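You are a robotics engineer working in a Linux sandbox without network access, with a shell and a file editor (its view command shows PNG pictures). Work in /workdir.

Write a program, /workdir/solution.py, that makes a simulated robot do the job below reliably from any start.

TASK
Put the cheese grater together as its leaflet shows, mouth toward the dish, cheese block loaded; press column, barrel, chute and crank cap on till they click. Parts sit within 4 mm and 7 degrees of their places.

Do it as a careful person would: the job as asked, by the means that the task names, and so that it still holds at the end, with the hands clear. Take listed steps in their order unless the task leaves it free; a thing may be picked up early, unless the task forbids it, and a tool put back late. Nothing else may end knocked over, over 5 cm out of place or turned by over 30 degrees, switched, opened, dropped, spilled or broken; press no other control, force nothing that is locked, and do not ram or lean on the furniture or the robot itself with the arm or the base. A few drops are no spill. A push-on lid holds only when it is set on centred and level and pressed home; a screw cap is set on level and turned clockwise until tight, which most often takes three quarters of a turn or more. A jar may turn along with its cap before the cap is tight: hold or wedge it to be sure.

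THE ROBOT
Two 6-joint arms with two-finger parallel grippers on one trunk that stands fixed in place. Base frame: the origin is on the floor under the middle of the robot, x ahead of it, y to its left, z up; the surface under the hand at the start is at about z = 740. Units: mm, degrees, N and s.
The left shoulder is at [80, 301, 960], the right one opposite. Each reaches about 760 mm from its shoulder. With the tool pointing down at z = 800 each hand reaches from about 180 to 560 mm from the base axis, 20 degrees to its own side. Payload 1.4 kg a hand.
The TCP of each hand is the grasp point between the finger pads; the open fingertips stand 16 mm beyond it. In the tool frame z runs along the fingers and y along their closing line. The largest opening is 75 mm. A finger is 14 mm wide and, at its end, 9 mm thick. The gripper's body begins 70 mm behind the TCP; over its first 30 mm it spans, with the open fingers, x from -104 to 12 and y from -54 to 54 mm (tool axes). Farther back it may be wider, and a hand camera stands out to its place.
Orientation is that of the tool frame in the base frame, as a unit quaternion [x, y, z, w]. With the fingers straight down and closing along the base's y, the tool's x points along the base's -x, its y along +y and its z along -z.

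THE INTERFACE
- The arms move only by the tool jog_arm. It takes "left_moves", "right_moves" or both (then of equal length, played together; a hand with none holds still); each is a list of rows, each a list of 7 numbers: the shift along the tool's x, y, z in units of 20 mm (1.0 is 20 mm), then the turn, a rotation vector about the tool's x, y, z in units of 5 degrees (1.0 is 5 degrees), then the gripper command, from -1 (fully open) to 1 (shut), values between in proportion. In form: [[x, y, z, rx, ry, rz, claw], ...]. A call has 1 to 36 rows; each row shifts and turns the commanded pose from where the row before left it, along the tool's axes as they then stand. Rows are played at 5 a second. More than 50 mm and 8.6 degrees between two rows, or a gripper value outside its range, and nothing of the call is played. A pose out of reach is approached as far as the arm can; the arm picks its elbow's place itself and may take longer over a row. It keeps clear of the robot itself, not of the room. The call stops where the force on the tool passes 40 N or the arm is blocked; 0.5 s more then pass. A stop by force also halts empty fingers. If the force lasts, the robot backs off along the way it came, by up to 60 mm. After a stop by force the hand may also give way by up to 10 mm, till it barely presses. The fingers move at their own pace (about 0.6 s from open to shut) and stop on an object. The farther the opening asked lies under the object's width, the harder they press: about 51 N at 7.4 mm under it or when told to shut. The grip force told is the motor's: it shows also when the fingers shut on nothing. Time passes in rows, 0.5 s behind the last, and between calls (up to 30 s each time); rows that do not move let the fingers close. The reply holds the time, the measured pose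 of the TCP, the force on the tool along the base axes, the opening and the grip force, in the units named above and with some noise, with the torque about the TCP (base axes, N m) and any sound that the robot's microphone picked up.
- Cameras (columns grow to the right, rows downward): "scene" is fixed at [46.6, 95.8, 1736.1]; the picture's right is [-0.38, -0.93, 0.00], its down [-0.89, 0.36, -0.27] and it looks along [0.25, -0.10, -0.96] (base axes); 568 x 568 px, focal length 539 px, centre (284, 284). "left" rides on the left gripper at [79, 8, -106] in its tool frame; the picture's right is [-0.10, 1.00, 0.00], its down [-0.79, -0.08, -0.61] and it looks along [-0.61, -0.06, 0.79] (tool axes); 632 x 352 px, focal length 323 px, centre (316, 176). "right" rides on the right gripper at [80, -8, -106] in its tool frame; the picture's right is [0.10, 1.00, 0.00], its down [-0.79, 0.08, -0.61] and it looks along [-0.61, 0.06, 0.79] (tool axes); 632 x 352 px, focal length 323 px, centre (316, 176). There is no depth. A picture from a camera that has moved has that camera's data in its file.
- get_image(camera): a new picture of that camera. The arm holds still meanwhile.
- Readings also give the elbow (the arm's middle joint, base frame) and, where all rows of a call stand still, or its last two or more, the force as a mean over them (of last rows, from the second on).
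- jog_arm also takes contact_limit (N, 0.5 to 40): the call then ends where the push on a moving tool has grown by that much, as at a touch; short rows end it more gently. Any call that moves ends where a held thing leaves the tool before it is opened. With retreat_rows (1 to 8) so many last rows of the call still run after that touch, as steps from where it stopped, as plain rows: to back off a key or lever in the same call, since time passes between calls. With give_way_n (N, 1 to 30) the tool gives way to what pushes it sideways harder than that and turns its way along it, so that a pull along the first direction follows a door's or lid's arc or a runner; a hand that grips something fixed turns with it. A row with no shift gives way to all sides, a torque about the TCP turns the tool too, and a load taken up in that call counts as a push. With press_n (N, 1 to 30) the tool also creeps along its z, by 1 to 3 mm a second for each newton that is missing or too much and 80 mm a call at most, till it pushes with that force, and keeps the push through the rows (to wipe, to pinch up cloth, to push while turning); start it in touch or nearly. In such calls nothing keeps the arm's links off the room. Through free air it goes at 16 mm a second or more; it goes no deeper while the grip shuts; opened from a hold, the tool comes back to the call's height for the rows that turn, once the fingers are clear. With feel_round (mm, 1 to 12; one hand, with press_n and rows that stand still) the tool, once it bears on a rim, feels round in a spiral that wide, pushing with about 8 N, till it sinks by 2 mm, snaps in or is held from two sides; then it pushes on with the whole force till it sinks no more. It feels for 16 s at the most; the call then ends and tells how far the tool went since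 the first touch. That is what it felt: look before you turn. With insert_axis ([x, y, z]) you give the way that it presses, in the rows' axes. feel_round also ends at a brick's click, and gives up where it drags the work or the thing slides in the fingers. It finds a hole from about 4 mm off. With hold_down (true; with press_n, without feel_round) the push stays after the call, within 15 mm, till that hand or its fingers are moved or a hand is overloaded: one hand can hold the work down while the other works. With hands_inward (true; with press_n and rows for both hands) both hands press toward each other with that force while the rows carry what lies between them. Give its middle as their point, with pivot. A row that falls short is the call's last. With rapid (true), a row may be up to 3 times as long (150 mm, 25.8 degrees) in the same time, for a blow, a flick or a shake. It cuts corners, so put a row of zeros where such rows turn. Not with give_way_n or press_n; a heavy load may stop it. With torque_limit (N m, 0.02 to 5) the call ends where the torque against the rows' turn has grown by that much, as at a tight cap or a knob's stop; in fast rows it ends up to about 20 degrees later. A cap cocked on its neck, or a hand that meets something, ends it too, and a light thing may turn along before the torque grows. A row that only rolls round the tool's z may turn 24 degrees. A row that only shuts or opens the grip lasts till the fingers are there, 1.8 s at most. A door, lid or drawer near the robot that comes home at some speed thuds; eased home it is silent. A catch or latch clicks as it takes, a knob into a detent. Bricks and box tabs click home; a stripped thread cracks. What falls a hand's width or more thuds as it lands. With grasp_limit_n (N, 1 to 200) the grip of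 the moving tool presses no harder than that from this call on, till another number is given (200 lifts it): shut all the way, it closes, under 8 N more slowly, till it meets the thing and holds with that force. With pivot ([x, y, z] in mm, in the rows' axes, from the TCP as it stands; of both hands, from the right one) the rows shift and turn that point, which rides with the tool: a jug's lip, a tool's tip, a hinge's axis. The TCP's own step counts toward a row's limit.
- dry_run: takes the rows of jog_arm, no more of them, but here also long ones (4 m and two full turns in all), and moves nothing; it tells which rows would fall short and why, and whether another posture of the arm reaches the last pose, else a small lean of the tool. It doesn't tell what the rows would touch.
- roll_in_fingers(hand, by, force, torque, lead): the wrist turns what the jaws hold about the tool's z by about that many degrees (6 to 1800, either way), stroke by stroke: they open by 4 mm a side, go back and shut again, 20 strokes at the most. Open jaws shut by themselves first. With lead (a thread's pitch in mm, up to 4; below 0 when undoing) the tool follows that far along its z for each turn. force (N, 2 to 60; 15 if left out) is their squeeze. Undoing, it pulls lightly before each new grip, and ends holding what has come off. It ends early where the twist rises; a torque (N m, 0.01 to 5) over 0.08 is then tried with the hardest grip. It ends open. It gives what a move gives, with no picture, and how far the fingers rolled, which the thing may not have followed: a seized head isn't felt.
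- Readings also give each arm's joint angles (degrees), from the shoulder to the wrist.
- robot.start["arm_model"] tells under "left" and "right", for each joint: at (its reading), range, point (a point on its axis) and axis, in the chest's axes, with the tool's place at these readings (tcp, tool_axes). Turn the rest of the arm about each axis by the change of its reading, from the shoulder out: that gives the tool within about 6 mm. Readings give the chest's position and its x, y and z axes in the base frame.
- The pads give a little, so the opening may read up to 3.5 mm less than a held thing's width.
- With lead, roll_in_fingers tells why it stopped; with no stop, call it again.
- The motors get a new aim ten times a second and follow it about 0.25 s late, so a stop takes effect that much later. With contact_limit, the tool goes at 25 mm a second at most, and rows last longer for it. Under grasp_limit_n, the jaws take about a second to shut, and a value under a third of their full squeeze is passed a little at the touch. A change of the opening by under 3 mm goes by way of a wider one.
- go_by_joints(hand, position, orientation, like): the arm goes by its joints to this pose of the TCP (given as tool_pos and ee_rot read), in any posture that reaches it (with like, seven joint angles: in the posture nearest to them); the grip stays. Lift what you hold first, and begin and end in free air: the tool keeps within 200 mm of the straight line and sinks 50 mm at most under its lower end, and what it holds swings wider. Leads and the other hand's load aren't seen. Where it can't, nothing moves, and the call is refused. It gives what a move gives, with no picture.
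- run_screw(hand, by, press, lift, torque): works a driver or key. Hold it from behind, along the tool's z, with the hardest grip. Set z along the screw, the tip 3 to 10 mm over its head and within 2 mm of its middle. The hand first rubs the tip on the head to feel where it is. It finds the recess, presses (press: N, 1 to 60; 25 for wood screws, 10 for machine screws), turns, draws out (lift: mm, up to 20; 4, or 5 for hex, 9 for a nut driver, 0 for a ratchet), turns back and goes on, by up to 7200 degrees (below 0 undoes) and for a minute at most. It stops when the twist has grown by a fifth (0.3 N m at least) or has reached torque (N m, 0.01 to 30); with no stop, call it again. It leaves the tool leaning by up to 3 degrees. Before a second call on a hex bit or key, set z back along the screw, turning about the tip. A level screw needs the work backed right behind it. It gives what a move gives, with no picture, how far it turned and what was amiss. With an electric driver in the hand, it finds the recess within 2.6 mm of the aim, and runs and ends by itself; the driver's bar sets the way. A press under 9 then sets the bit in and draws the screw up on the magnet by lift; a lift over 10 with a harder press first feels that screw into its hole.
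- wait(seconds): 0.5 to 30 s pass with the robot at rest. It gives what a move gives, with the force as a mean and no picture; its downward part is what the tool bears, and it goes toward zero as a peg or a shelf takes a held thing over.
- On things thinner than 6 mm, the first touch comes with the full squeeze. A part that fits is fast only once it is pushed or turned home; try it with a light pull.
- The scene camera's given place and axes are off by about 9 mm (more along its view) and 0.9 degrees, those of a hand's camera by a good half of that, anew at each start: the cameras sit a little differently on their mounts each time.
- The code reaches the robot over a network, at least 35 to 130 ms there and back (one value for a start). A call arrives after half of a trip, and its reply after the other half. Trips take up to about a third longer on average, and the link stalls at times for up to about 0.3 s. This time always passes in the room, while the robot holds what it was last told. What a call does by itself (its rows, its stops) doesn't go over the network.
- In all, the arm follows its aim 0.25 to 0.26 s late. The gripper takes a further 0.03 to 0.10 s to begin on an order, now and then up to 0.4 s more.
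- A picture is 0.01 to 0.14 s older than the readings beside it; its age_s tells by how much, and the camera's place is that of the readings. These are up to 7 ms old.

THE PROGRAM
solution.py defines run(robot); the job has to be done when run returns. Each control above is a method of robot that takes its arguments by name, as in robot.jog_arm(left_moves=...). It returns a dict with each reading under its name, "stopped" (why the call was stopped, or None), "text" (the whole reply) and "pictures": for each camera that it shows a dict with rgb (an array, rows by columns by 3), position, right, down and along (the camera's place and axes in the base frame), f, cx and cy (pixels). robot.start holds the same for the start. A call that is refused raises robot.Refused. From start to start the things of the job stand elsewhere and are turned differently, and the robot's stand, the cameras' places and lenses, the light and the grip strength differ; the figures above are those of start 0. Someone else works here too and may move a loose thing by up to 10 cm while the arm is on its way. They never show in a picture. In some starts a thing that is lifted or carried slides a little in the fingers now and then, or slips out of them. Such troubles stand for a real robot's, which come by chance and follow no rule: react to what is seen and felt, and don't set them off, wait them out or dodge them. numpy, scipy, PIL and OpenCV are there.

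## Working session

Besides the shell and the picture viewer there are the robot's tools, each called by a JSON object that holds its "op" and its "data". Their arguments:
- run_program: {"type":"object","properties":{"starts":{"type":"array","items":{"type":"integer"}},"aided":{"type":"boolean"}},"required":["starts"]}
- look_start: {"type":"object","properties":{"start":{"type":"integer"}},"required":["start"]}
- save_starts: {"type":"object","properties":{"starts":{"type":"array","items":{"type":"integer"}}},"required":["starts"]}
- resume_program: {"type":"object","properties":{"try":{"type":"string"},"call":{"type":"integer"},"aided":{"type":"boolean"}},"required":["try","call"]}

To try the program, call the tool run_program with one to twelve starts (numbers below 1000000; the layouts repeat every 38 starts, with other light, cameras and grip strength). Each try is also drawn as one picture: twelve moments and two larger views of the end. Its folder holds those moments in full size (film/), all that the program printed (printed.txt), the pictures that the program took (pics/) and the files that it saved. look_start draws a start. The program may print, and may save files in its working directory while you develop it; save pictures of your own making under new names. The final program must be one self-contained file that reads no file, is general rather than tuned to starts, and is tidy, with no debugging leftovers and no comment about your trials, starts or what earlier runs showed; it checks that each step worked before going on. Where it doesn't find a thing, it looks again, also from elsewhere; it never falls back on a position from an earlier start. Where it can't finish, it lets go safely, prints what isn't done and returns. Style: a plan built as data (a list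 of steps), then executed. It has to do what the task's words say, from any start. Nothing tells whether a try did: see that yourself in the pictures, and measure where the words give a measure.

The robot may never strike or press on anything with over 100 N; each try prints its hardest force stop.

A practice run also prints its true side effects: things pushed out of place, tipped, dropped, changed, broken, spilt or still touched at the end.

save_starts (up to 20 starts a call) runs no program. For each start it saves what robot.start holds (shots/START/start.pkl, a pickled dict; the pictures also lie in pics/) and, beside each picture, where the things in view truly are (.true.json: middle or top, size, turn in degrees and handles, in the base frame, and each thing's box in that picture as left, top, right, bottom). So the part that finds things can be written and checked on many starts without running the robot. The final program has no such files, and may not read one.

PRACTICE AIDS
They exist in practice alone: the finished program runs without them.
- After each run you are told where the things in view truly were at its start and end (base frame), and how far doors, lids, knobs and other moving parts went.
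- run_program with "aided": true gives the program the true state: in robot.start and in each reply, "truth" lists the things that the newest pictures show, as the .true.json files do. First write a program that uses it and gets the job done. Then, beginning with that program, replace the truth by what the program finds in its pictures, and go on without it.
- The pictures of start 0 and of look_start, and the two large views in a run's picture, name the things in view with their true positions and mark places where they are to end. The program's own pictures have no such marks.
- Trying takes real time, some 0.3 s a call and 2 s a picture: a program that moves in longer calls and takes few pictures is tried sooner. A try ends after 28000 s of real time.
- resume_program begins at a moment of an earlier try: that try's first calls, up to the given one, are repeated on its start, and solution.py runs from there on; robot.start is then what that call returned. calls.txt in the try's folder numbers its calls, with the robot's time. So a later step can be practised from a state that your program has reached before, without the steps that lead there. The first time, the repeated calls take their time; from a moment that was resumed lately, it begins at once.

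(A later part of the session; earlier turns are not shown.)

```bash
cd /workdir && cat src/l_skills.py
```

```text
# ---------------------------------------------------------------- handling the parts

class Handler(Planner):
    def read_square(self):
        """Looks at the drum's shaft from close by, and turns the drum's frame to the flats of its square if they are seen."""
        drum, scores = self.parts["drum"], np.zeros(len(ROLLS))
        there = drum.world()
        point, axis = apply(there, 82 * Z), there[:3, 2]
        across = unit(np.cross(axis, Z + 0.3 * X))
        sides = [axis + spoke for spoke in spokes(3)] if axis[2] > 0.7 else [axis + 1.3 * Z + k * across for k in (-0.8, 0.8, 0)]
        for hand in sorted(self.hands, key=lambda hand: norm(point - shoulder(hand.side))):
            if scores.max() < 0.3 and any(self.viewpoint(hand, point, distance, 0, sides[0]) is not None for distance in (170, 250)):
                self.park(self.other(hand))
                self.set_gap(hand, OPEN)
                for side in sides:
                    if "drum" in self.look_at(hand, point, 170, side=side):
                        scores += self.scene.square_scores(self.view, hand.camera)
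                        LOG("square", self, ROLLS[scores.argmax()], scores.max())  # dev
        if scores.any() and drum.known():
            drum.roll(ROLLS[scores.argmax()])
        turns = drum.world() @ spin(Z, (0, 90, 180, 270))
        drum.roll(90 * turns[:, 2, 0].argmin())
        LOG("rolled", self, drum)  # dev

    def seize(self, part, move):
        """Brings the fingers round a part, looking on the way, and shuts them."""
        hand, planned = move.hand, part.world()

        def track():
            end = part.world() @ move.grasp
            return Track(hand, end, end[:3, 2], np.zeros(3))

        self.park(self.other(hand))
        self.set_gap(hand, move.gap)
        self.go(hand, track().at(HOVER))
        for back, seek in ((24, [part.name] * (part.name != "drum" and part.bearer is None)), (0, [])):
            unseen = part.name not in self.look(hand, seek) and back > 0
            if unseen and (part.misses or not self.restlessness) or max(apart(planned, part.world())) > 12:
                part.sightings = 1
                raise Setback(f"the {part.name} is not seen where it was")
            try:
                self.line_up(track(), back, 2.0 if back else 0.9, 16 if back else 8)
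            except Setback:
                move.grasps.shun(move.grasp)
                raise
        self.set_gap(hand, 0, grasp_limit_n=SQUEEZE.get(part.name, 200))
        if not -5 < hand.gap - move.width < 3:
            move.grasps.shun(move.grasp)
            self.set_gap(hand, move.gap)
            part.sightings = 1
            raise Setback(f"the {part.name} was not caught")
        hand.held, hand.grip, hand.move, move.origin = part, hand.gap, move, planned
        in_pads = to_step(inv(hand.world()) @ part.world() @ move.grasp) * (1, 0, 1, 0, 1, 0)
        play, into = 0.3 if move.grasps.flats[move.index] else 1.8, adjoint(move.grasp)
        part.put(hand, from_step(in_pads) @ inv(move.grasp), into @ spread(1, 0.5, 1, play, 1.5, play) @ into.T)

    def pick(self, part, move, away):
        self.seize(part, move)
        move.hand.haven = pose(away) @ move.hand.world()
        self.creep(move.hand, move.hand.haven, 23)
        self.inspect(move.hand)

    def sees_held(self, hand):
        """Looks at what the hand holds, and lower down if it is not where it was."""
        part, was, down = hand.held, hand.held.local, -hand.world()[2, :3]
        for drop, slide in ((0, 1.2), (0, 5), (12, 5), (24, 5), (36, 5), (48, 5)):
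            if hand.notice_loss():
                raise Setback(f"the {part.name} slipped from the fingers")
            part.local, into = pose(drop * down) @ was, adjoint(inv(was))
            self.belief.forget(part.slot, into @ spread(slide, 0.2, slide, 0.15 * slide, 2 * slide, 0.15 * slide) @ into.T, 1.0)
            if part.name in self.look(hand):
                return True
        part.local = was
        return False

    def inspect(self, hand):
        if not self.sees_held(hand):
            raise Setback(f"the {hand.held.name} is not seen in the fingers")
        if abs(hand.gap - hand.grip) > 2.5 or norm(apply(hand.held.local, hand.move.grasp[:3, 3])) > 10:
            raise Setback(f"the {hand.held.name} has slid in the fingers")

    def release(self, hand):
        self.set_gap(hand, hand.move.gap)
        hand.held, hand.haven = None, hand.world() @ shift(z=-HOVER)

    def withdraw(self, hand):
        if apart(hand.world(), hand.haven)[0] > 4:
            self.creep(hand, hand.haven, 19)

    def set_down(self, hand, there):
        """Lowers the held part to a pose on the table. If it is not seen, or has turned too far in the fingers for that,
        the hand comes down as planned and feels for the table. If something is in the way, all parts must be looked for again."""
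        part, move = hand.held, hand.move

        def way_down():
            seen, end = self.sees_held(hand), there @ inv(part.local)
            joints = hand.joints_at(np.array([end, end @ shift(z=-HOVER)]))
            balls = arm_balls(hand.frames_at(joints[0]), finger_balls(hand.gap))
            exact = seen and leeway(joints).min() > 0 and self.space([part]).clearance(balls) > -6
            end = end if exact else there @ move.grasp
            return Track(hand, end, -Z, apply(inv(end) @ there, part.shape.middle)), 3 if exact else 55

        down, short = way_down()
        self.go(hand, down.at(short + 40))
        down, short = way_down()
        if move.balked or self.room_for(part, there) > -3:
            attempt(self.line_up, down, short, 1.5, 14)
            attempt(self.slide, down, -4, 4 if short > 3 else 2, 2)
            self.relax(hand)
        if down.short() > short + 6 and not move.balked and not hand.notice_loss():
            move.balked = True
            for other in (self.parts["foot"], *self.loose()):
                other.sightings = min(other.sightings, 1)
            raise Setback(f"something is in the way of the {part.name}")
        self.release(hand)
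        part.lay(there, 3, 3)
        self.withdraw(hand)
        if part.name not in self.look(hand, [part.name] * (part.name != "drum")):
            part.sightings = 0

    def put_away(self, hand):
        """Sets what the hand holds down on a free spot."""
        part, move = hand.held, hand.move
        self.park(self.other(hand))
        for places in self.stops(part):
            scores = move.grasps.rate(hand, self.space([part]), places, LIFT)[:, move.index]
            if scores.max() > 0:
                return self.set_down(hand, places[scores.argmax()])
        self.set_down(hand, move.origin)

    def set_aside(self, part, stand, shunned=None):
        """Moves a loose part to a spot from which it can be taken with the grater on this stand; tells whether anything moved."""
        goals, reach = np.zeros((0, 4, 4)), np.zeros(0)
        for places in self.stops(part, shunned):
            places = places[places[:, 2, 2] > 0.99]
            goals, reach = np.vstack([goals, places]), np.r_[reach, self.reach_later(part, places, stand)]
            if np.sum(reach > 34) > 2 * len(places):
                break
        return self.shift_part(part, goals, np.minimum(36 - reach, 99), -10)

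    def shift_part(self, part, goals, costs, least):
        """Carries a loose part to the best of these poses on the table, or to a stop on the way, if that scores enough."""
        wish = part, LIFT, goals, LIFT, costs[:, None]
        if not len(goals):
            return False
        move = self.choose(*wish)
        if move.score < 8 and self.make_room(wish, move.score):
            return True
        if move.score > least:
            self.pick(part, move, LIFT)
            self.set_down(move.hand, goals[move.goal] if move.stop is None else move.stop)
        return move.score > least

    def make_room(self, wish, score):
        """Sets aside a loose part without which a carry would be much easier; tells whether there was one."""
        part, _, goals, *_ = wish
        others = [other for other in self.loose() if other is not part and other not in self.waiting]
        others = sorted(others, key=lambda other: min(apart(other.world(), there)[0] for there in (part.world(), goals[0])))[:4]
        if not others or self.choose(*wish, without=others).score <= score + 6:
            return False
        for count in range(1, len(others) + 1):
            move = self.choose(*wish, without=others[:count])
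            if move.score > score + 6:
                hands = carried(move.tools, np.vstack([PALM_BALLS, (0, 0, -20, 45), (-70, 0, -55, 40)])).reshape(-1, 4)
                self.waiting.append(part)
                try:
                    return self.set_aside(others[count - 1], self.parts["foot"].world(), hands)
                finally:
                    self.waiting.pop()
        return False

    def rake(self, part):
        """Sets the shut fingertips on a part that is hard to get at, and drags it toward the open."""
        hand, tool, drag = self.choose_drag(part)
        planned = part.world()[:3, 3]
        self.park(self.other(hand))
        self.set_gap(hand, 0)
        self.go(hand, pose(LIFT) @ tool)
        self.look(hand)
        track = Track(hand, pose(part.world()[:3, 3] - planned) @ tool, -Z, 16 * Z)
        part.local = pose(drag) @ part.local
        part.lose(toppled=True)
        attempt(self.line_up, track, 6, 1.2, 14)
        self.slide(track, -9, 5, 1.5)
        for _ in range(10):
            if norm(track.aside()) < 8:
                track.end = pose(drag / 10) @ track.end
                self.nudge({hand: track.turns(max(track.short() - 0.3, -9))})
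                LOG("slide", self, track)  # dev
        self.relax(hand)
        hand.haven = pose(LIFT) @ hand.world()
        self.withdraw(hand)
        self.set_gap(hand, OPEN)

    def toppled(self):
        return [part for part in self.loose() if part.name != "drum" and lean_of(part.world()) > 60]

    def all_upright(self):
        return not self.toppled()

    def stand_up(self):
        """Turns a toppled part as far toward upright as a hand can, and lets it settle on a free spot."""
        part = self.toppled()[0]
        spots = np.array([*islice(self.spots(part, part.shape.radius + 10), 3)]).reshape(-1, 1, 4, 4)
        for leans in np.array([(0, 13, 26), (39, 50, 62), (88, 102, 117)])[:3 if lean_of(part.world()) > 120 else 2]:
            turns = YAWS[:, None, None] @ pose(rotation=turning(spokes(4)[:, None] * leans[:, None]))
            goals = (spots @ part.shape.resting(turns.reshape(-1, 4, 4))).reshape(-1, 4, 4)
            if self.shift_part(part, goals, 0.2 * (lean_of(goals) - leans[0]), 10 - self.restlessness):
                return
        self.rake(part)

    def grater_has_room(self):
        return self.parts["dish"].bearer is not None or not self.hemmed_in()

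    def give_grater_room(self):
        if not any(self.set_aside(part, self.parts["foot"].world()) for part in self.hemmed_in()):
            raise Setback("a part is in the grater's way and cannot be moved")

    def foot_stands_well(self):
        foot = self.parts["foot"]
        return self.parts["column"].bearer is foot or self.ease(foot.world()) > 24

    def move_foot(self):
        """Drags the foot by its peg as far as the grip holds, or first clears a part out of its way."""
        foot = self.parts["foot"]
        move, way, blockers = self.choose_stand()
        LOG("stand", self, way[0], way[-1], blockers)  # dev
        swept = carried(way, grid(np.linspace(-70, 70, 7), (-35, 0, 35), [8], [15])).reshape(-1, 4)
        if blockers:
            if not self.set_aside(blockers[0], way[-1], swept):
                raise Setback(f"the {blockers[0].name} is in the foot's way and cannot be moved")
            return
        hand = move.hand
        self.seize(foot, move)
        start, count = foot.world(), int(np.add(*apart(way[0], way[-1])) / 8) + 1
        for there in dragging(start, standing(*way[-1, :2, 3], yaw_of(way[-1])), [*np.arange(1, count) / count, 1, 1]):
            self.nudge({hand: hand.turns_for(shift(z=1) @ there @ inv(foot.local), 0 * Z) + hand.lag - hand.idle_lag()})
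            if abs(hand.gap - hand.grip) > 2:
                break
        self.let_go_of_foot(hand)
        self.withdraw(hand)
        self.look(hand, ["foot"])

    def let_go_of_foot(self, hand):
        foot = hand.held
        self.relax(hand)
        foot.lay(standing(*foot.world()[:2, 3], yaw_of(foot.world())), 4, 4)
        foot.sightings = 0
        self.release(hand)

    def recover(self):
        """Gets both hands empty and into free air. Before a part is set down, those that have gone missing are looked for."""
        self.relax(*self.hands)
        for hand in self.hands:
            if hand.held is self.parts["foot"]:
                self.let_go_of_foot(hand)
            hand.notice_loss()
            self.withdraw(hand)
        for hand in self.hands:
            if hand.held:
                attempt(self.find_parts)
                self.put_away(hand)

    def hands_clear(self):
        return all(not hand.held and np.abs(hand.q - REST).max() <= 5 for hand in self.hands)

    def stand_clear(self):
        for hand in self.hands:
            self.park(hand)
```

```bash
cd /workdir && awk '{print substr($0,1,210)}' runs/040_start322/log.txt | sed -n '/^\[525\] CHOOSE/,/^\[629\] CHOOSE/p' | head -70; echo ......; awk '{print substr($0,1,210)}' runs/040_start322/log.txt | tail -60
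```

```text
......
[863 1138s]    held [  74.7    0.4   38.4   -0.  -130.1    0. ]
[863 1138s] SETBACK inspect < pick < fetch < fit < attempt :: <run_path>.Setback: the crank is not seen in the fingers
[864 1140s]  jog l 1 sum [0. 0. 0. 0. 0. 0.] at [450.4  34.  819. ] F [ 2.5 -0.1 -2.1] gap 17.8  
[865 1140s] LOOK l foot:0.78/137/1 hopper:0.75/113/0 dish:0.73/158/0 chute:0.87/134/0 pusher:0.75/172/0 cap:0.84/65/0 drum:0.73/25/0 barrel:0.96/22/0 | miss ['crank'] lost [] crank(s0.73 n108 u0 c0.53 v0.84)
[865 1140s]    held [  38.1   -0.     7.4   -0.  -130.1    0. ]
[866 1141s]  jog l 1 sum [0. 0. 0. 0. 0. 0.] at [450.5  33.7 818.9] F [ 2.1  0.3 -2.1] gap 17.8  
[867 1141s] LOOK l foot:0.81/137/0 hopper:0.76/113/0 dish:0.72/157/1 chute:0.87/135/0 pusher:0.75/172/0 cap:0.83/65/0 drum:0.70/25/0 barrel:0.89/22/1 | miss ['crank'] lost [] crank(s0.74 n108 u0 c0.53 v0.84)
[867 1141s]    held [  38.1   -0.     7.4   -0.  -130.1    0. ]
[868 1143s]  jog l 1 sum [0. 0. 0. 0. 0. 0.] at [450.6  33.7 819.1] F [ 2.5 -0.6 -1.9] gap 17.8  
[869 1143s] LOOK l foot:0.79/136/1 hopper:0.46/196/1 dish:0.72/157/1 chute:0.83/138/0 pusher:0.74/172/0 cap:0.83/65/0 drum:0.71/25/0 barrel:0.91/22/1 | miss ['crank'] lost [] crank(s0.73 n108 u2 c0.54 v0.84)
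[869 1143s]    held [  47.2    0.1   15.1   -0.  -130.1    0. ]
[870 1145s]  jog l 1 sum [0. 0. 0. 0. 0. 0.] at [450.4  33.7 819.3] F [ 2.4  0.2 -2.1] gap 17.8  
[871 1145s] LOOK l foot:0.78/136/0 dish:0.72/157/0 chute:0.80/144/0 pusher:0.73/172/0 cap:0.84/65/0 drum:0.71/25/0 barrel:0.93/22/0 | miss ['crank'] lost [] hopper(s0.47 n196 u0 c0.41 v0.50) crank(s0.44 n98 u3 
[871 1145s]    held [  56.4    0.2   22.9   -0.  -130.1    0. ]
[872 1147s]  jog l 1 sum [0. 0. 0. 0. 0. 0.] at [450.4  33.6 819.5] F [ 2.3 -1.2 -2. ] gap 17.8  
[873 1147s] LOOK l foot:0.78/136/1 dish:0.73/159/0 chute:0.67/173/0 pusher:0.74/172/1 cap:0.83/65/0 drum:0.74/26/0 barrel:0.96/22/0 | miss ['crank'] lost [] hopper(s0.45 n195 u0 c0.39 v0.50) crank(s0.32 n53 u7 
[873 1147s]    held [  65.5    0.3   30.6   -0.  -130.1    0. ]
[874 1149s]  jog l 1 sum [0. 0. 0. 0. 0. 0.] at [450.6  33.7 819.5] F [ 1.6 -0.3 -1.7] gap 17.8  
[875 1149s] LOOK l foot:0.78/136/1 dish:0.73/159/0 chute:0.66/177/0 pusher:0.75/172/0 cap:0.84/65/0 drum:0.76/26/0 barrel:0.96/22/0 | miss ['crank'] lost [] hopper(s0.46 n198 u0 c0.38 v0.50) crank(s0.42 n61 u10
[875 1149s]    held [  74.7    0.4   38.4   -0.  -130.1    0. ]
[876 1152s]  jog l 6 sum [-35.7   0.8 -33.8   0.8  -0.3   1.1] at [451.   36.6 868.1] F [-1.4 -0.3 -1.8] gap 17.8  
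[877 1152s]  jog l 1 sum [0. 0. 0. 0. 0. 0.] at [451.   36.7 868.2] F [-2.  -0.5 -0.5] gap 17.8  
[878 1152s] LOOK l hopper:0.77/257/1 chute:0.91/110/0 pusher:0.81/188/4 dish:0.72/159/1 crank:0.74/104/0 foot:0.93/30/0 cap:0.87/93/1 drum:0.86/34/1 barrel:0.93/41/1 | miss [] lost []
[878 1152s]    held [  37.1    0.5    8.1    1.3 -130.1    0.5]
[879 1155s]  jog l 3 sum [12.4  1.3 10.5 -0.3 -0.2  0.4] at [450.6  36.2 855.8] F [-0.1 -1.2  1.7] gap 17.8  
[879 1155s]   step l miss [-0.3 -0.5 -0.9] 0.6 lag [-0.1  0.5 -0.4 -0.  -0.7 -0.6]
[880 1156s]  jog l 2 sum [10.5 -0.9 10.8  0.3 -0.  -0.1] at [451.6  35.2 840.5] F [-0.2  0.   1.8] gap 17.8  
[880 1156s]   step l miss [-1.3  0.6  1.3] 0.8 lag [ 0.   0.2 -0.4  0.6 -0.7 -0.5]
[881 1157s]  jog l 2 sum [10.1  1.2  7.3 -0.2 -0.3  0. ] at [453.2  37.  827.4] F [-3.2  1.   1. ] gap 17.8  
[881 1157s]   step l miss [-2.9 -0.9  1.3] 0.7 lag [ 0.1  0.   0.1  0.  -0.9 -0.5]
[882 1158s]  jog l 2 sum [ 8.8 -1.9  9.1 -0.  -0.2 -1.5] at [453.2  35.2 814.6] F [-0.7  0.2  1. ] gap 17.8  
[882 1158s]   step l miss [-2.6  1.2  1.1] 0.5 lag [-0.1 -0.2  0.3  0.  -0.7  0.3]
[883 1158s]  jog l 2 sum [11.2 -1.3  8.3  0.2 -0.2 -0.4] at [452.4  36.4 800.2] F [-0.6  0.1  2.2] gap 17.8  
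[883 1158s]   step l miss [-1.7  0.2  2.5] 0.2 lag [-0.  -0.2  0.3 -0.1 -0.7  0.3]
[884 1159s]  jog l 2 sum [ 9.9 -0.7  7.9 -0.  -0.   0. ] at [452.3  36.6 788. ] F [-0.3 -0.4  2.3] gap 17.8  
[884 1159s]   step l miss [-1.5  0.3  1.7] 0.1 lag [-0.  -0.3  0.4 -0.3 -0.4  0.2]
[885 1160s]  jog l 2 sum [10.8 -1.8  8.4  0.   0.  -0.6] at [451.   37.6 774.1] F [-0.1 -0.6  1.2] gap 17.8  
[885 1160s]   step l miss [-0.  -0.4  2.5] 0.3 lag [ 0.1 -0.2  0.1 -0.2 -0.4  0.2]
[886 1161s]  jog l 2 sum [ 2.9  0.4  3.1 -0.  -0.   0.1] at [451.2  35.3 772. ] F [-2.1  1.1  3.5] gap 17.8  
[886 1161s]   slide l short -1.7 left -1.6 push 0.0 res 3.5 side [-0.1  1.9  0. ] F [-2.1  1.1  3.5] lag [ 0.   0.   0.1 -0.1  0.1 -0.1]
[887 1162s]  jog l 2 sum [ 5.4  0.  -0.5 -0.2  0.9  0.7] at [450.2  34.2 771.8] F [2.7 0.7 6.2] gap 17.8  
[887 1162s]   slide l short -2.3 left -1.7 push 0.0 res 6.2 side [0.8 3.3 0. ] F [2.7 0.7 6.2] lag [-0.   0.2 -0.3  1.1  2.  -1.1]
[888 1163s]  jog l 2 sum [-0.8 -1.1  1.   0.4  0.2 -0.3] at [450.   33.7 772. ] F [-3.8  0.7  3.7] gap 17.8  
[888 1163s]   slide l short -2.1 left -1.9 push 0.0 res 3.7 side [0.9 3.9 0. ] F [-3.8  0.7  3.7] lag [ 0.1  0.4 -0.8  1.8  2.2 -0.9]
[889 1164s]  jog l 2 sum [-3.3  0.2  0.4 -0.1 -1.2  0.1] at [450.3  33.8 772.3] F [ 2.8 -0.2  2.4] gap 17.8  
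[890 1165s]  jog l 2 sum [-3.   0.7 -0.1 -0.1 -0.8  0. ] at [450.2  33.3 772.5] F [3.  0.2 1.6] gap 17.8  
[891 1166s]  jog l 2 sum [-1.2  0.1  0.2 -0.1 -0.8  0. ] at [450.  33. 773.] F [ 4.  -1.2  3.1] gap 17.8  
[892 1167s]  jog l 2 sum [-0.7  0.5 -0.2 -0.2 -0.5  0.3] at [449.8  32.7 773.1] F [ 4.2 -0.6  1.4] gap 17.8  
[893 1168s]  jog l 2 sum [-0.  -0.5  0.3 -0.1 -0.6  0.2] at [449.4  32.  772.9] F [ 3.  -0.2  3.1] gap 17.8  
[894 1170s]  jog l 3 sum [0. 0. 0. 0. 0. 0.] at [449.6  32.  773.1] F [1.1 0.1 1.1] gap 33.7  
[895 1171s]  jog l 3 sum [  1.2   0.5 -19.8  -0.2   0.5   0.6] at [453.5  46.9 780.4] F [ 3.8 -1.1 -3. ] gap 33.7  
[895 1171s]   step l miss [-1.5 -0.4  3.5] 0.5 lag [ 0.  -0.6 -0.2  1.5  0.6 -1. ]
[896 1172s]  jog l 3 sum [ -5.3  -1.5 -20.1   0.6  -1.3   0. ] at [453.   63.2 794.7] F [ 1.7 -0.6 -1.4] gap 33.7  
[896 1172s]   step l miss [ 1.4 -2.   0.1] 0.2 lag [ 0.1 -0.1 -0.3 -0.  -0.5  0. ]
[897 1174s]  jog l 3 sum [ -0.5   0.6 -18.3   0.    0.    0.1] at [456.2  77.6 805.7] F [-0.4 -0.6 -2.6] gap 33.7  
[897 1174s]   step l miss [ 0.7 -1.8 -0. ] 0.2 lag [ 0.2 -0.2 -0.2 -0.1 -0.5  0.1]
[898 1174s]  jog l 1 sum [0. 0. 0. 0. 0. 0.] at [455.8  77.7 805.8] F [ 0.1 -0.5 -2.4] gap 33.7  
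[899 1174s] LOOK l foot:0.82/206/1 dish:0.81/148/1 hopper:0.81/213/0 pusher:0.80/203/4 crank:0.79/144/2 chute:0.85/134/0 column:0.85/68/5 drum:0.82/22/0 barrel:0.78/63/1 cap:0.75/50/0 | miss [] lost []
[900 1182s]  jog l 20 sum [ 101.7  -43.7 -380.8  -54.1   20.6  -86.3] at [ 254.8  300.7 1076.3] F [ 1.6 -2.   2.6] gap 33.7  
[900 1182s] STEP end ROOM 428 674 -365 [2595, 19077] clicks 2-0/2
```

```bash
cd /workdir && cat src/f_scene.py src/z_main.py; cat dev/pics.py
```

```text
# ---------------------------------------------------------------- the scene

ROLLS = np.arange(-45, 45, 2.0)


class Scene:
    """Keeps track of the parts in the pictures of the hands' cameras."""

    def __init__(self):
        self.belief, self.shapes = Belief(), catalogue()
        self.parts = {name: Part(self.belief, name, self.shapes[name]) for name in LOOKS}

    def known(self):
        return [part for part in self.parts.values() if part.known()]

    def study(self, view, camera, seek=()):
        """Brings the belief up to date with one picture; gives the matches of the parts that it shows."""
        def others(part, riders=()):
            seen = inv(camera.world())
            return [(other.shape, seen @ other.world()) for other in self.known() if other not in (part, *riders)] + view.screens

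        def extent(part):
            return len(Sighting(view, part.shape, inv(camera.world()) @ part.world(), reach=0).points)

        matches = {}
        for part in filter(Part.known, sorted(filter(extent, self.known()), key=extent, reverse=True)):
            match = best_match(view, part.shape, *self.belief.doubt(camera, part), others(part))
            if match is None or match.count < (12 if part.bearer else 20):
                continue
            coloured = colours_fit(view, part, match.seen_at, others(part), (DARK,))[0] > 0.6
            DOUBT(part, match, colours_fit(view, part, match.seen_at, others(part), (DARK,))[0])  # dev
            bare_hub = part.name == "cap" and isinstance(part.bearer, Part) and view.share(RED, part.shape, match.seen_at) < 0.25
            if match.support > part.support + (-0.1 if coloured else 0.15) and match.surprise < 30 and not bare_hub:
                self.belief.learn(camera, part, match.seen_at, *match.evidence())
                part.sightings, part.misses, matches[part.name] = part.sightings + 1, 0, match
            elif match.sighting.share > 0.6 or part.bearer and match.count > 100 and match.support < 0.42:
                part.misses += 1
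                gone = part.name != "hopper" and (part.misses > 1 or match.support < 0.3)
                if part.bearer is None and (gone or part.sightings < 2):
                    part.lose()
                elif isinstance(part.bearer, Part) and part.misses < 5:
                    self.belief.forget(part.slot, spread(1, 1, 1, 1.5, 1.5, 1), 1.0)
        for part in self.parts.values():
            riders = [other for other in self.parts.values() if other is not part and other.on(part) is not None]
            if part.local is None or part.name in seek:
                to_beat = matches[part.name].support + 0.04 if part.name in matches else 0
                match = self.find(view, camera, part, riders, others(part, riders), to_beat)
                if match:
                    matches[part.name] = match
            if part.name in matches and part.may_be_over():
                self.check_end(view, part, inv(camera.world()) @ part.world(), others(part))
            if part.name in matches and part.name in ("foot", "barrel") and part.bearer is None and not riders:
                self.check_turn(view, part, matches[part.name].seen_at, others(part))
        return matches

    @staticmethod
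    def check_turn(view, part, seen_at, others):
        """Turns a part end for end in the belief if the last pictures bear that out better."""
        now, turned = (Sighting(view, part.shape, at, others, 3).support(at) for at in (seen_at, seen_at @ spin(Z, 180)))
        part.lead = min(part.lead + now - turned, 0.5)
        if part.lead < -0.05:
            LOG("TURNED", None, part.name, part.lead)  # dev
            part.roll(180)
            part.lead *= -1

    @staticmethod
    def check_end(view, part, seen_at, others):
        """Turns a part over in the belief if the end that the camera sees has a socket and should not, or the other way."""
        under = seen_at[:3, 2] @ seen_at[:3, 3] > 0
        end_at = seen_at if under else seen_at @ part.over
        pixels = view.project(apply(end_at, SOCKETS[part.name]))
        shown = (view.free(pixels) & (view.at(view.silhouette(others), pixels) == 0)).all(0)
        if shown.mean() > 0.7 and end_at[:3, 2] @ end_at[:3, 3] > 0.0025 * np.sum(end_at[:3, 3] ** 2):
            contrast = np.percentile(np.abs(np.subtract(*view.at(view.logs[..., 0], pixels[:, shown]))), 85)
            LOG("end", None, part.name, round(float(contrast), 2), bool(under))  # dev
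            if contrast < 0.1 if under else contrast > 0.2:
                part.turn_over()

    def square_scores(self, view, camera):
        """How well a picture bears out the edges of the drum's square, at each of ROLLS."""
        seen = inv(camera.world())
        others = [(part.shape, seen @ part.world()) for part in self.known()]
        nudges = np.c_[grid((-0.4, 0, 0.4), (-0.4, 0, 0.4)), np.zeros(9)]
        scores = np.zeros(len(ROLLS))
        for k, seen_at in enumerate(seen @ self.parts["drum"].world() @ spin(Z, ROLLS)):
            sighting = Sighting(view, self.shapes["square"], seen_at, others, reach=0)
            if len(sighting.points) < 15:
                return 0 * scores
            strength = view.strength(view.project(apply(seen_at, sighting.points) + nudges[:, None]), sighting.normals)
            scores[k] = (strength / (strength + 0.04)).mean(1).max()
        return scores - np.median(scores)

    def find(self, view, camera, part, riders, others, to_beat):
        """Searches the whole picture for a part that is on the table, with the parts that it bears."""
        def allowed(spots):
            return np.abs(spots[:, 1] + 228) < 108 if part.name == "hopper" else spots[:, 1] > -300

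        trial, best = Part(self.belief, part.name, part.shape), None
        if riders:
            trial.shape = Shape.joined([(each.shape, each.on(part)) for each in (part, *riders)])
            trial.colours, trial.support = (DARK, PALE, BLUE, RED), 0.55
        for there in (there for rest in part.rests for there in candidates(view, camera.world(), trial, rest, others, allowed)):
            trial.lay(there, 5, 6)
            expected, doubt = self.belief.doubt(camera, trial)
            match = Match(view, trial.shape, expected, doubt, expected, others)
            own, alike, wood = colours_fit(view, trial, match.seen_at, others)
            whole = match.sighting.share > (0.5 if part.name == "hopper" else 0.65)
            sound = whole and match.support > trial.support and own > 0.7 and alike < 0.35 and wood > 0.3
            DEBUG(part.name, there, match, own, alike, wood, sound)  # dev
            if sound and (best is None or match.support > best[0].support):
                best = match, there
        self.belief.dismiss(trial)
        if best and best[0].support > to_beat:
            match, there = best
            reverse, was = there[:3, 2] @ part.lay_at[:3, 2] < -0.3, part.local
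            part.lay(there, 10, 10)
            self.belief.learn(camera, part, match.seen_at, *match.evidence())
            if reverse and part.may_be_over():
                part.turn_over()
            if was is not None:
                part.roll(part.period * np.rint(yaw_of(inv(part.local) @ was) / part.period))
            part.sightings, part.misses = 1, 0
            return match
# ---------------------------------------------------------------- the job

@dataclass
class Seat:
    """Where a part goes on its base, and how.

    It fits `at` a pose, again after each `period` of turn, and within `play` of those. Its `tip` goes in by `depth` along
    `way` times its z, and has found the way in after `bite`. The hand takes it on till `left` remains, or `slack` more;
    `finish` names what is done then, with `push` newtons at most. Each of the `searches` for the way in is aimed higher by
    its first figure, and feels round as far as its second."""
    part: str
    base: str
    at: np.ndarray
    period: float
    depth: float
    finish: str
    push: float = 0
    way: int = -1
    bite: float = 4.5
    left: float = 0
    slack: float = np.inf
    tip: tuple = (0, 0, 0)
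    play: tuple = (0,)
    searches: tuple = ((0, 2.6), (0, 3.4), (0, 4.2))

    def variants(self):
        return self.at @ spin(Z, grid(np.arange(0, 360, self.period), self.play).sum(1))

    def offset(self, local):
        """How far a part's tip is from its place on the base, and how much the part leans."""
        off = inv(self.at) @ local
        return norm(apply(off, np.array(self.tip)) - self.tip), lean_of(off)

    def holds(self, local):
        return np.all(np.less(self.offset(local), (3.8, 6)))

    def costs(self, grasps):
        """For each variant and grasp: for being turned, for a seat out of the camera's sight, and for pushing askew."""
        ahead = apply(inv(grasps), self.tip + 15 * self.way * Z) - (80, 0, -106)
        blind = np.clip(np.degrees(np.arctan2(ahead[:, 0], ahead[:, 2])) + 14, 0, 20) * (self.way < 0)
        askew = lean_of(self.way * grasps)
        return 0.6 * np.abs(grid(np.arange(0, 360, self.period), self.play)[:, 1:]) + 0.5 * blind + 0.002 * self.push * askew


BENDING, DRUM_HOME = 0.15, 41.4
SQUEEZE = {"cheese": 15, "dish": 20}
SEATS = [
    Seat("dish", "foot", shift(-35.5, 0, 13.1), 30, 7, "lower"),
    Seat("column", "foot", shift(45, 0, 17.6), 90, 19, "drive", push=28),
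    Seat("barrel", "foot", shift(41, 0, 71.6), 360, 15, "drive", push=28),
    Seat("drum", "barrel", shift(-DRUM_HOME, 0, 48) @ spin(Y, 90), 90, 60, "lower", way=1, bite=9, left=9, slack=15,
         tip=(0, 0, 68), play=(0, 5, -5, 12, -12, 25, -25)),
    Seat("crank", "drum", shift(25.2, 0, 76.3), 360, 20, "twist_on", tip=(-25.2, 0, 0)),
    Seat("cap", "drum", shift(z=86), 30, 10, "pinch", push=21, slack=4.2,
         searches=((0.5, 2.4), (2.5, 2.4), (-1.5, 2.4), (4, 2.4), (1, 3.4))),
    Seat("chute", "barrel", shift(4, 0, 79.2), 180, 7, "drive", push=28),
    Seat("cheese", "chute", shift(z=-7.5), 180, 50.5, "lower", left=32, slack=10),
    Seat("pusher", "chute", shift(z=28.5), 180, 14.5, "lower"),
]


@dataclass(eq=False)
class Step:
    """One step of the plan: what it is for, what does it, and what tells that it is done.

    It may fail `tries` times; after that the job goes on without it if it only `helps`."""
    aim: str
    do: callable
    done: callable
    details: tuple = ()
    tries: int = 6
    helps: bool = False


PLAN = [
    Step("find the parts", Fitter.find_parts, Fitter.parts_found, tries=4),
    Step("stand up the parts that have toppled", Fitter.stand_up, Fitter.all_upright, helps=True),
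    Step("stand the foot where both hands can work", Fitter.move_foot, Fitter.foot_stands_well, helps=True),
    Step("move the parts over which the grater would grow", Fitter.give_grater_room, Fitter.grater_has_room, tries=3, helps=True),
    *[Step(f"put the {seat.part} in its place", Fitter.fit, Fitter.fitted, (seat,)) for seat in SEATS],
    Step("press the grater upright", Fitter.press_again, Fitter.stands_straight, (SEATS[6],), tries=2, helps=True),
    Step("take the hands away", Fitter.stand_clear, Fitter.hands_clear),
]


def attempt(action, *details):
    """Tells whether an action ran to its end, and prints why if it did not."""
    try:
        action(*details)
        return True
    except Exception as setback:
        print(f"setback: {setback}")
        LOG("SETBACK", None, traceback.format_exc(limit=-6))  # dev
        return False


def run(robot):
    execute(Fitter(robot))


def execute(fitter):
    """Always does the first step that is not done, so that what comes undone is done again."""
    tried = dict.fromkeys(PLAN, 0.0)

    def due(step):
        return not (step.helps and tried[step] >= step.tries or step.done(fitter, *step.details))

    while (step := next(filter(due, PLAN), None)) and tried[step] < step.tries:
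        fitter.restlessness = min(4 * int(tried[step]), 10)
        CHECKPOINT(fitter, step.aim)  # dev
        if attempt(step.do, fitter, *step.details):
            tried[step] += 0.5 if due(step) else 0.15
        else:
            tried[step] += 1
            any(attempt(fitter.recover) for _ in range(4))
    if step:
        attempt(fitter.stand_clear)
        left = [later for later in PLAN if later.details and not later.helps and not later.done(fitter, *later.details)]
        print("not done:", "; ".join(later.aim for later in left or [step]))
    else:
        print("the grater is put together")
"""python dev/pics.py RUN list [t0 t1] | python dev/pics.py RUN call call ..."""
import sys,glob,os,cv2,numpy as np
run=sys.argv[1]
C=[(int(l.split()[0]),float(l.split()[1])) for l in open(f'/workdir/runs/{run}/calls.txt') if 'get_image' in l]
F=sorted([f for f in glob.glob(f'/workdir/runs/{run}/pics/*.png') if not os.path.basename(f).startswith('000')],key=lambda f:int(os.path.basename(f).split('_')[0]))
if sys.argv[2]=='list':
    a,b=(map(float,sys.argv[3:5]) if len(sys.argv)>3 else (0,1e9))
    print(' '.join(f"{c}{os.path.basename(f).split('_')[1][0]}@{t:.0f}" for (c,t),f in zip(C,F) if a<=t<=b))
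else:
    ims=[]
    for c in map(int,sys.argv[2:]):
        k=[x for x,_ in C].index(c); im=cv2.imread(F[k]); cv2.putText(im,f"{c}{os.path.basename(F[k]).split('_')[1][0]}",(4,18),0,.6,(0,0,255),2); ims.append(im)
    n=2 if len(ims)<=4 else 3
    while len(ims)%n: ims.append(0*ims[0])
    im=np.vstack([np.hstack(ims[i:i+n]) for i in range(0,len(ims),n)])
    cv2.imwrite('/workdir/view/a.png',im)
```

```bash
cd /workdir && rm -f view/a.png && python dev/pics.py 040_start322 865 878 899 && grep -n 'crank(s\|SETBACK' runs/040_start322/log.txt | cut -c1-60,150-330 | head -40; cat src/c_parts.py
```

```text
446:[268 356s] LOOK l drum:0.71/243/2 pusher:0.86/146/0 chee
705:[420 554s] SETBACK jog < follow < travel < go < set_down thing left the tool; the commanded pose is now the measured one
841:[509 682s] SETBACK step_to < line_up < seize < pick < fe
898:[545 731s] LOOK l hopper:0.78/107/1 foot:0.80/127/1 chut6/0 | miss ['crank'] lost [] crank(s0.68 n112 u15 c0.51 v0.86)
901:[547 732s] LOOK l foot:0.78/128/5 hopper:0.77/104/0 chut6/0 | miss ['crank'] lost [] crank(s0.70 n114 u14 c0.51 v0.87)
904:[549 734s] LOOK l foot:0.78/128/3 chute:0.77/133/1 dish:'] lost [] hopper(s0.47 n192 u0 c0.59 v0.49) crank(s0.38 n61 u6 c0.70 v0.77)
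907:[551 736s] LOOK l foot:0.79/128/1 chute:0.75/139/0 pushe'] lost [] hopper(s0.45 n193 u0 c0.42 v0.49) crank(s0.44 n134 u16 c0.32 v0.82)
910:[553 737s] LOOK l foot:0.78/128/1 chute:0.62/169/0 pushe'] lost [] hopper(s0.48 n193 u0 c0.40 v0.49) crank(s0.32 n74 u7 c0.39 v0.93)
915:[555 739s] SETBACK inspect < pick < fetch < fit < attemp
917:[557 741s] LOOK l hopper:0.81/108/0 foot:0.76/126/3 chut6/0 | miss ['crank'] lost [] crank(s0.76 n113 u12 c0.51 v0.86)
920:[559 743s] LOOK l hopper:0.77/108/0 foot:0.79/124/2 chut7/1 | miss ['crank'] lost [] crank(s0.75 n112 u11 c0.51 v0.85)
923:[561 744s] LOOK l hopper:0.48/197/0 foot:0.77/125/6 chut7/0 | miss ['crank'] lost [] crank(s0.37 n127 u8 c0.37 v0.64)
926:[563 746s] LOOK l foot:0.78/125/3 chute:0.76/138/0 pushe'] lost [] hopper(s0.46 n196 u0 c0.43 v0.50) crank(s0.39 n127 u7 c0.30 v0.79)
929:[565 747s] LOOK l foot:0.79/125/0 chute:0.63/167/1 pushe'] lost [] hopper(s0.47 n198 u0 c0.41 v0.50) crank(s0.35 n65 u9 c0.60 v0.79)
932:[567 749s] LOOK l foot:0.76/125/2 chute:0.60/176/0 pushe'] lost [] hopper(s0.47 n197 u0 c0.41 v0.50) crank(s0.43 n62 u13 c0.77 v0.78)
936:[570 752s] LOOK l hopper:0.80/254/2 chute:0.84/122/0 pus/0 | miss ['crank'] lost [] crank(s0.73 n110 u7 c0.49 v0.86)
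939:[572 753s] LOOK l hopper:0.79/254/1 chute:0.82/123/1 pus/0 | miss ['crank'] lost [] crank(s0.73 n110 u7 c0.49 v0.86)
942:[574 755s] LOOK l hopper:0.82/240/1 chute:0.69/160/0 pus/0 | miss ['crank'] lost [] crank(s0.36 n128 u2 c0.39 v0.86)
945:[576 757s] LOOK l hopper:0.66/304/1 chute:0.68/168/1 pus/0 | miss ['crank'] lost [] crank(s0.29 n152 u6 c0.34 v0.87)
948:[578 758s] LOOK l hopper:0.59/348/1 chute:0.59/182/1 pus/0 | miss ['crank'] lost [] crank(s0.32 n113 u9 c0.31 v0.66)
951:[580 760s] LOOK l hopper:0.59/350/0 chute:0.55/208/0 pus/0 | miss ['crank'] lost [] crank(s0.39 n43 u7 c0.83 v0.69)
1127:[686 898s] LOOK l foot:0.81/146/1 dish:0.76/172/0 hoppe26/0 | miss ['crank'] lost [] crank(s0.73 n119 u1 c0.52 v0.84)
1130:[688 900s] LOOK l foot:0.80/147/1 dish:0.75/171/0 hoppe26/0 | miss ['crank'] lost [] crank(s0.71 n107 u1 c0.53 v0.83)
1133:[690 902s] LOOK l foot:0.80/147/3 dish:0.75/170/0 hoppe25/0 | miss ['crank'] lost [] crank(s0.70 n103 u3 c0.53 v0.83)
1136:[692 903s] LOOK l foot:0.80/147/2 dish:0.75/171/0 pushek'] lost [] hopper(s0.48 n186 u0 c0.47 v0.47) crank(s0.73 n109 u8 c0.53 v0.83)
1139:[694 905s] LOOK l foot:0.80/147/2 dish:0.75/171/0 pushek'] lost [] hopper(s0.47 n187 u0 c0.44 v0.48) crank(s0.41 n87 u8 c0.46 v0.92)
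1142:[696 907s] LOOK l foot:0.81/146/0 dish:0.74/169/0 pushek'] lost [] hopper(s0.47 n192 u0 c0.43 v0.49) crank(s0.43 n66 u8 c0.31 v0.84)
1144:[696 907s] SETBACK inspect < pick < fetch < fit < attem
1160:[705 916s] LOOK l foot:0.80/146/0 dish:0.76/171/0 hoppe25/0 | miss ['crank'] lost [] crank(s0.76 n121 u0 c0.53 v0.85)
1163:[707 918s] LOOK l foot:0.82/146/1 dish:0.75/171/0 hoppe25/0 | miss ['crank'] lost [] crank(s0.73 n108 u1 c0.53 v0.83)
1166:[709 919s] LOOK l foot:0.81/146/1 dish:0.74/171/0 hoppe25/0 | miss ['crank'] lost [] crank(s0.74 n126 u1 c0.53 v0.85)
1169:[711 921s] LOOK l foot:0.81/146/2 dish:0.74/171/0 pushek'] lost [] hopper(s0.46 n191 u0 c0.48 v0.49) crank(s0.47 n110 u4 c0.71 v0.85)
1172:[713 923s] LOOK l foot:0.80/146/1 dish:0.73/171/0 pushek'] lost [] hopper(s0.45 n191 u0 c0.44 v0.49) crank(s0.44 n151 u6 c0.34 v0.85)
1175:[715 924s] LOOK l foot:0.80/146/1 dish:0.73/171/0 pushek'] lost [] hopper(s0.43 n190 u0 c0.44 v0.48) crank(s0.27 n133 u12 c0.41 v0.76)
1214:[739 950s] LOOK l foot:0.83/201/1 dish:0.78/173/1 hoppe39/1 barrel:0.92/39/0 | miss [] lost ['crank'] crank(s0.18 n164 u1 c0.10 v0.88)
1271:[777 1016s] SETBACK jog < picture < look < sees_held < he held thing left the tool; the commanded pose is now the measured one
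1388:[853 1129s] LOOK l foot:0.81/137/1 hopper:0.81/111/1 di/21/0 | miss ['crank'] lost [] crank(s0.72 n109 u1 c0.53 v0.84)
1391:[855 1131s] LOOK l foot:0.82/138/1 hopper:0.80/110/1 di/22/0 | miss ['crank'] lost [] crank(s0.72 n111 u1 c0.53 v0.84)
1394:[857 1132s] LOOK l foot:0.79/138/5 dish:0.74/158/0 chutnk'] lost [] hopper(s0.48 n195 u0 c0.59 v0.50) crank(s0.73 n111 u4 c0.53 v0.84)
1397:[859 1134s] LOOK l foot:0.80/138/1 dish:0.73/158/0 chutnk'] lost [] hopper(s0.48 n195 u0 c0.39 v0.50) crank(s0.71 n108 u9 c0.53 v0.84)
# ---------------------------------------------------------------- the parts
# Each has its origin in the middle of the face that it stands on.

WOOD, RED, YELLOW, PALE, DARK, BLUE = range(6)


def catalogue():
    s = {name: Shape() for name in (*LOOKS, "square", "top")}
    s["square"].SPACING, s["cap"].SPACING = 0.8, 1.3
    s["foot"].prism([(85, 50, 0), (85, 50, 17.1)], bevel=2.7)
    s["foot"].prism([(11, 11, 17.1), (11, 11, 33.7), (9, 9, 35.7)], shift(45), bevel=0.3, stands=True)
    s["foot"].lathe([(35, 17.1), (29.8, 17.1), (29.8, 13.1), (0, 13.1)], shift(-35.5), rims=[1])
    s["dish"].lathe([(0, 0), (25.3, 0), (36, 34), (32.9, 34), (24.8, 4.8), (0, 4.8)], bevel=1.0,
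                    bore=[(24.8, 4.8), (33.2, 35)])
    s["column"].prism([(17, 17, 0), (17, 17, 54)], bevel=0.7)
    s["column"].prism([(11, 11, 54), (11, 11, 67), (9, 9, 69)], bevel=0.3, stands=True)
    s["barrel"].lathe([(26.6, -27), (26.6, -32), (29.5, -32), (29.5, 32), (6.4, 32), (6.4, 28)],
                      shift(z=48) @ spin(Y, 90), bore=[(26.6, -33), (26.6, 28)])
    s["barrel"].prism([(19.8, 16.9, 68), (19.8, 16.9, 86)], shift(4), hole=(16.8, 13.9), rims=[1])
    s["barrel"].prism([(16.7, 16.2, 0), (16.7, 16.2, 28)], shift(4), rims=[0])
    s["drum"].lathe([(21.7, 9), (21.7, 0), (27.2, 0), (27.2, 9.7), (0, 9.7)])
    s["drum"].lathe([(0, 9.7), (25, 9.7), (25, 64.1), (25, 66.5), (22.7, 68.8), (0, 68.8)], bevel=0.3, rims=[2, 3, 4])
    s["drum"].lathe([(0, 68.8), (6, 68.8), (6, 76.3), (0, 76.3)])
    s["drum"].lathe([(0, 76.3), (4, 76.3), (4, 85), (0, 85)], rims=[], smooth=[])
    s["square"].prism([(4, 4, 76.3), (4, 4, 85)], bevel=0.3, stands=True)
    s["drum"].lathe([(0, 85), (3.4, 85), (3.4, 96), (0, 96)], bevel=1.0, rims=[2])
    s["crank"].prism([(11, 11, 0), (11, 11, 9.9)], shift(-25.2), hole=(4.4, 4.4))
    s["crank"].prism([(25.5, 8.1, 0), (25.5, 8.1, 5.8)], shift(9.4), bevel=1.0)
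    s["crank"].lathe([(0, 5.8), (5.3, 5.8), (10, 26.5), (8.5, 37.7), (0, 37.7)], shift(26.2), bevel=2.0, rims=[1, 3])
    s["cap"].lathe([(0, 0), (10.2, 0), (10.2, 14.7), (0, 14.7)], bevel=1.3)
    s["chute"].prism([(23.5, 20.4, 0), (23.5, 20.4, 42.8)], hole=(16.9, 13.9))
    s["cheese"].prism([(14.9, 11.9, 0), (14.9, 11.9, 35.9)], bevel=1.3)
    s["pusher"].prism([(15.8, 13.1, 0), (15.8, 13.1, 51.3)], rims=[0])
    s["pusher"].prism([(21.8, 18.8, 50.3), (21.8, 18.8, 61.6)], bevel=3.2)
    s["hopper"].lathe([(0, 0), (55, 0), (79, 60), (75, 60), (50, 3), (0, 3)], rims=[2, 3], smooth=[], bore=[(50, 3), (75.5, 61)])
    s["hopper"].block(shift(113), (37, 11), (0, 62))
    s["top"].prism([(12, 12, -10), (12, 12, 0)])
    return {name: shape.done() for name, shape in s.items()} | {"flange": s["drum"]}


# For each: the colours that its mark shows, the main one first; its other colours; the mark, a level ring
# (x, y, z, radius); the turn after which it looks the same; the share of its edges that a picture should bear out.
LOOKS = {
    "foot": ((DARK,), (PALE, BLUE), (0, 0, 17, 28), 360, 0.62),
    "hopper": ((PALE, WOOD, DARK, BLUE), (), (0, 0, 60, 40), 1, 0.55),
    "barrel": ((RED,), (DARK,), (0, 0, 55, 22), 360, 0.58),
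    "drum": ((PALE,), (WOOD, DARK), (0, 0, 69, 17), 1, 0.5),
    "dish": ((PALE,), (BLUE, DARK), (0, 0, 34, 22), 1, 0.55),
    "pusher": ((RED,), (), (0, 0, 58, 14), 180, 0.6),
    "chute": ((PALE,), (WOOD, DARK), (0, 0, 43, 19), 180, 0.58),
    "column": ((PALE,), (WOOD, DARK), (0, 0, 62, 8), 90, 0.48),
    "cheese": ((YELLOW,), (), (0, 0, 28, 8), 180, 0.67),
    "crank": ((RED,), (PALE, DARK), (26.2, 0, 30, 5), 360, 0.62),
    "cap": ((RED,), (), (0, 0, 12, 6), 1, 0.65),
}

# The turns (rotation vectors) by which each may come to lie when it is not upright.
TOPPLES = {
    "barrel": [(73, 0, 0), (-73, 0, 0), (109, 0, 0), (-109, 0, 0), (0, 90, 0), (0, -90, 0), (180, 0, 0)],
    "drum": [(0, 92.2, 0)],
    "dish": [(180, 0, 0), (0, 72.5, 0)],
    "pusher": [(83.5, 0, 0), (0, 83.2, 0), (180, 0, 0)],
    "chute": [(90, 0, 0), (0, 90, 0), (180, 0, 0)],
    "column": [(0, 90, 0)],
    "cheese": [(90, 0, 0), (0, 90, 0)],
    "crank": [(87, 5, 0), (-87, 5, 0), (0, -152.7, 0), (0, 87, 0)],
    "cap": [(0, 90, 0), (180, 0, 0)],
}

# Two parts look alike either way up, but for a socket underneath: points just inside its rim, and just outside.
RING = spokes(36)
SQUARE_RING = RING / np.abs(RING).max(1, keepdims=True)
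SOCKETS = {"cap": np.array([1.8 * RING, 6 * RING]), "chute": SQUARE_RING * np.array([[[18.6, 15.7, 0]], [[21.6, 18.6, 0]]])}

# A finger's outline in the tool frame, from its inner face outward: along its back, and along the far edge of its pad.
FINGER_BACK = np.array([[6.6, 2.1, 14], [7.25, 2.3, 10], [7.45, 3.2, 4], [7.43, 4.67, -4], [7.34, 6.05, -12],
                        [7.77, 8.59, -20], [7.71, 12.08, -28], [7.75, 15.36, -36], [7.73, 18.73, -44], [8.03, 21.7, -52]])
FINGER_EDGE = np.array([[-5.19, 0, 14], [-9.94, 0, 10], [-15.22, 0, 4], [-21.02, 0, -4], [-25.93, 0, -12],
                        [-31.13, 0, -20], [-36.29, 0, -28], [-41.76, 0, -36], [-47.76, 0, -44]])
FINGER_TIP = np.array([[5.3, 0.3, 16], [5.3, 1.7, 16]])


def both_fingers(points, gap):
    return [(points + Y * gap / 2) * (1, side, 1) for side in (1, -1)]


def finger_shape(gap):
    shape = Shape()
    for outline in (FINGER_BACK, FINGER_EDGE, FINGER_TIP):
        for points in both_fingers(outline, gap):
            for p, q in zip(points, points[1:]):
                shape.line(p, q, X, -Z, 0.0)
    shape.solid(grid((-9, -8), (0, 1), (-80, -79)))
    return shape.done()
```

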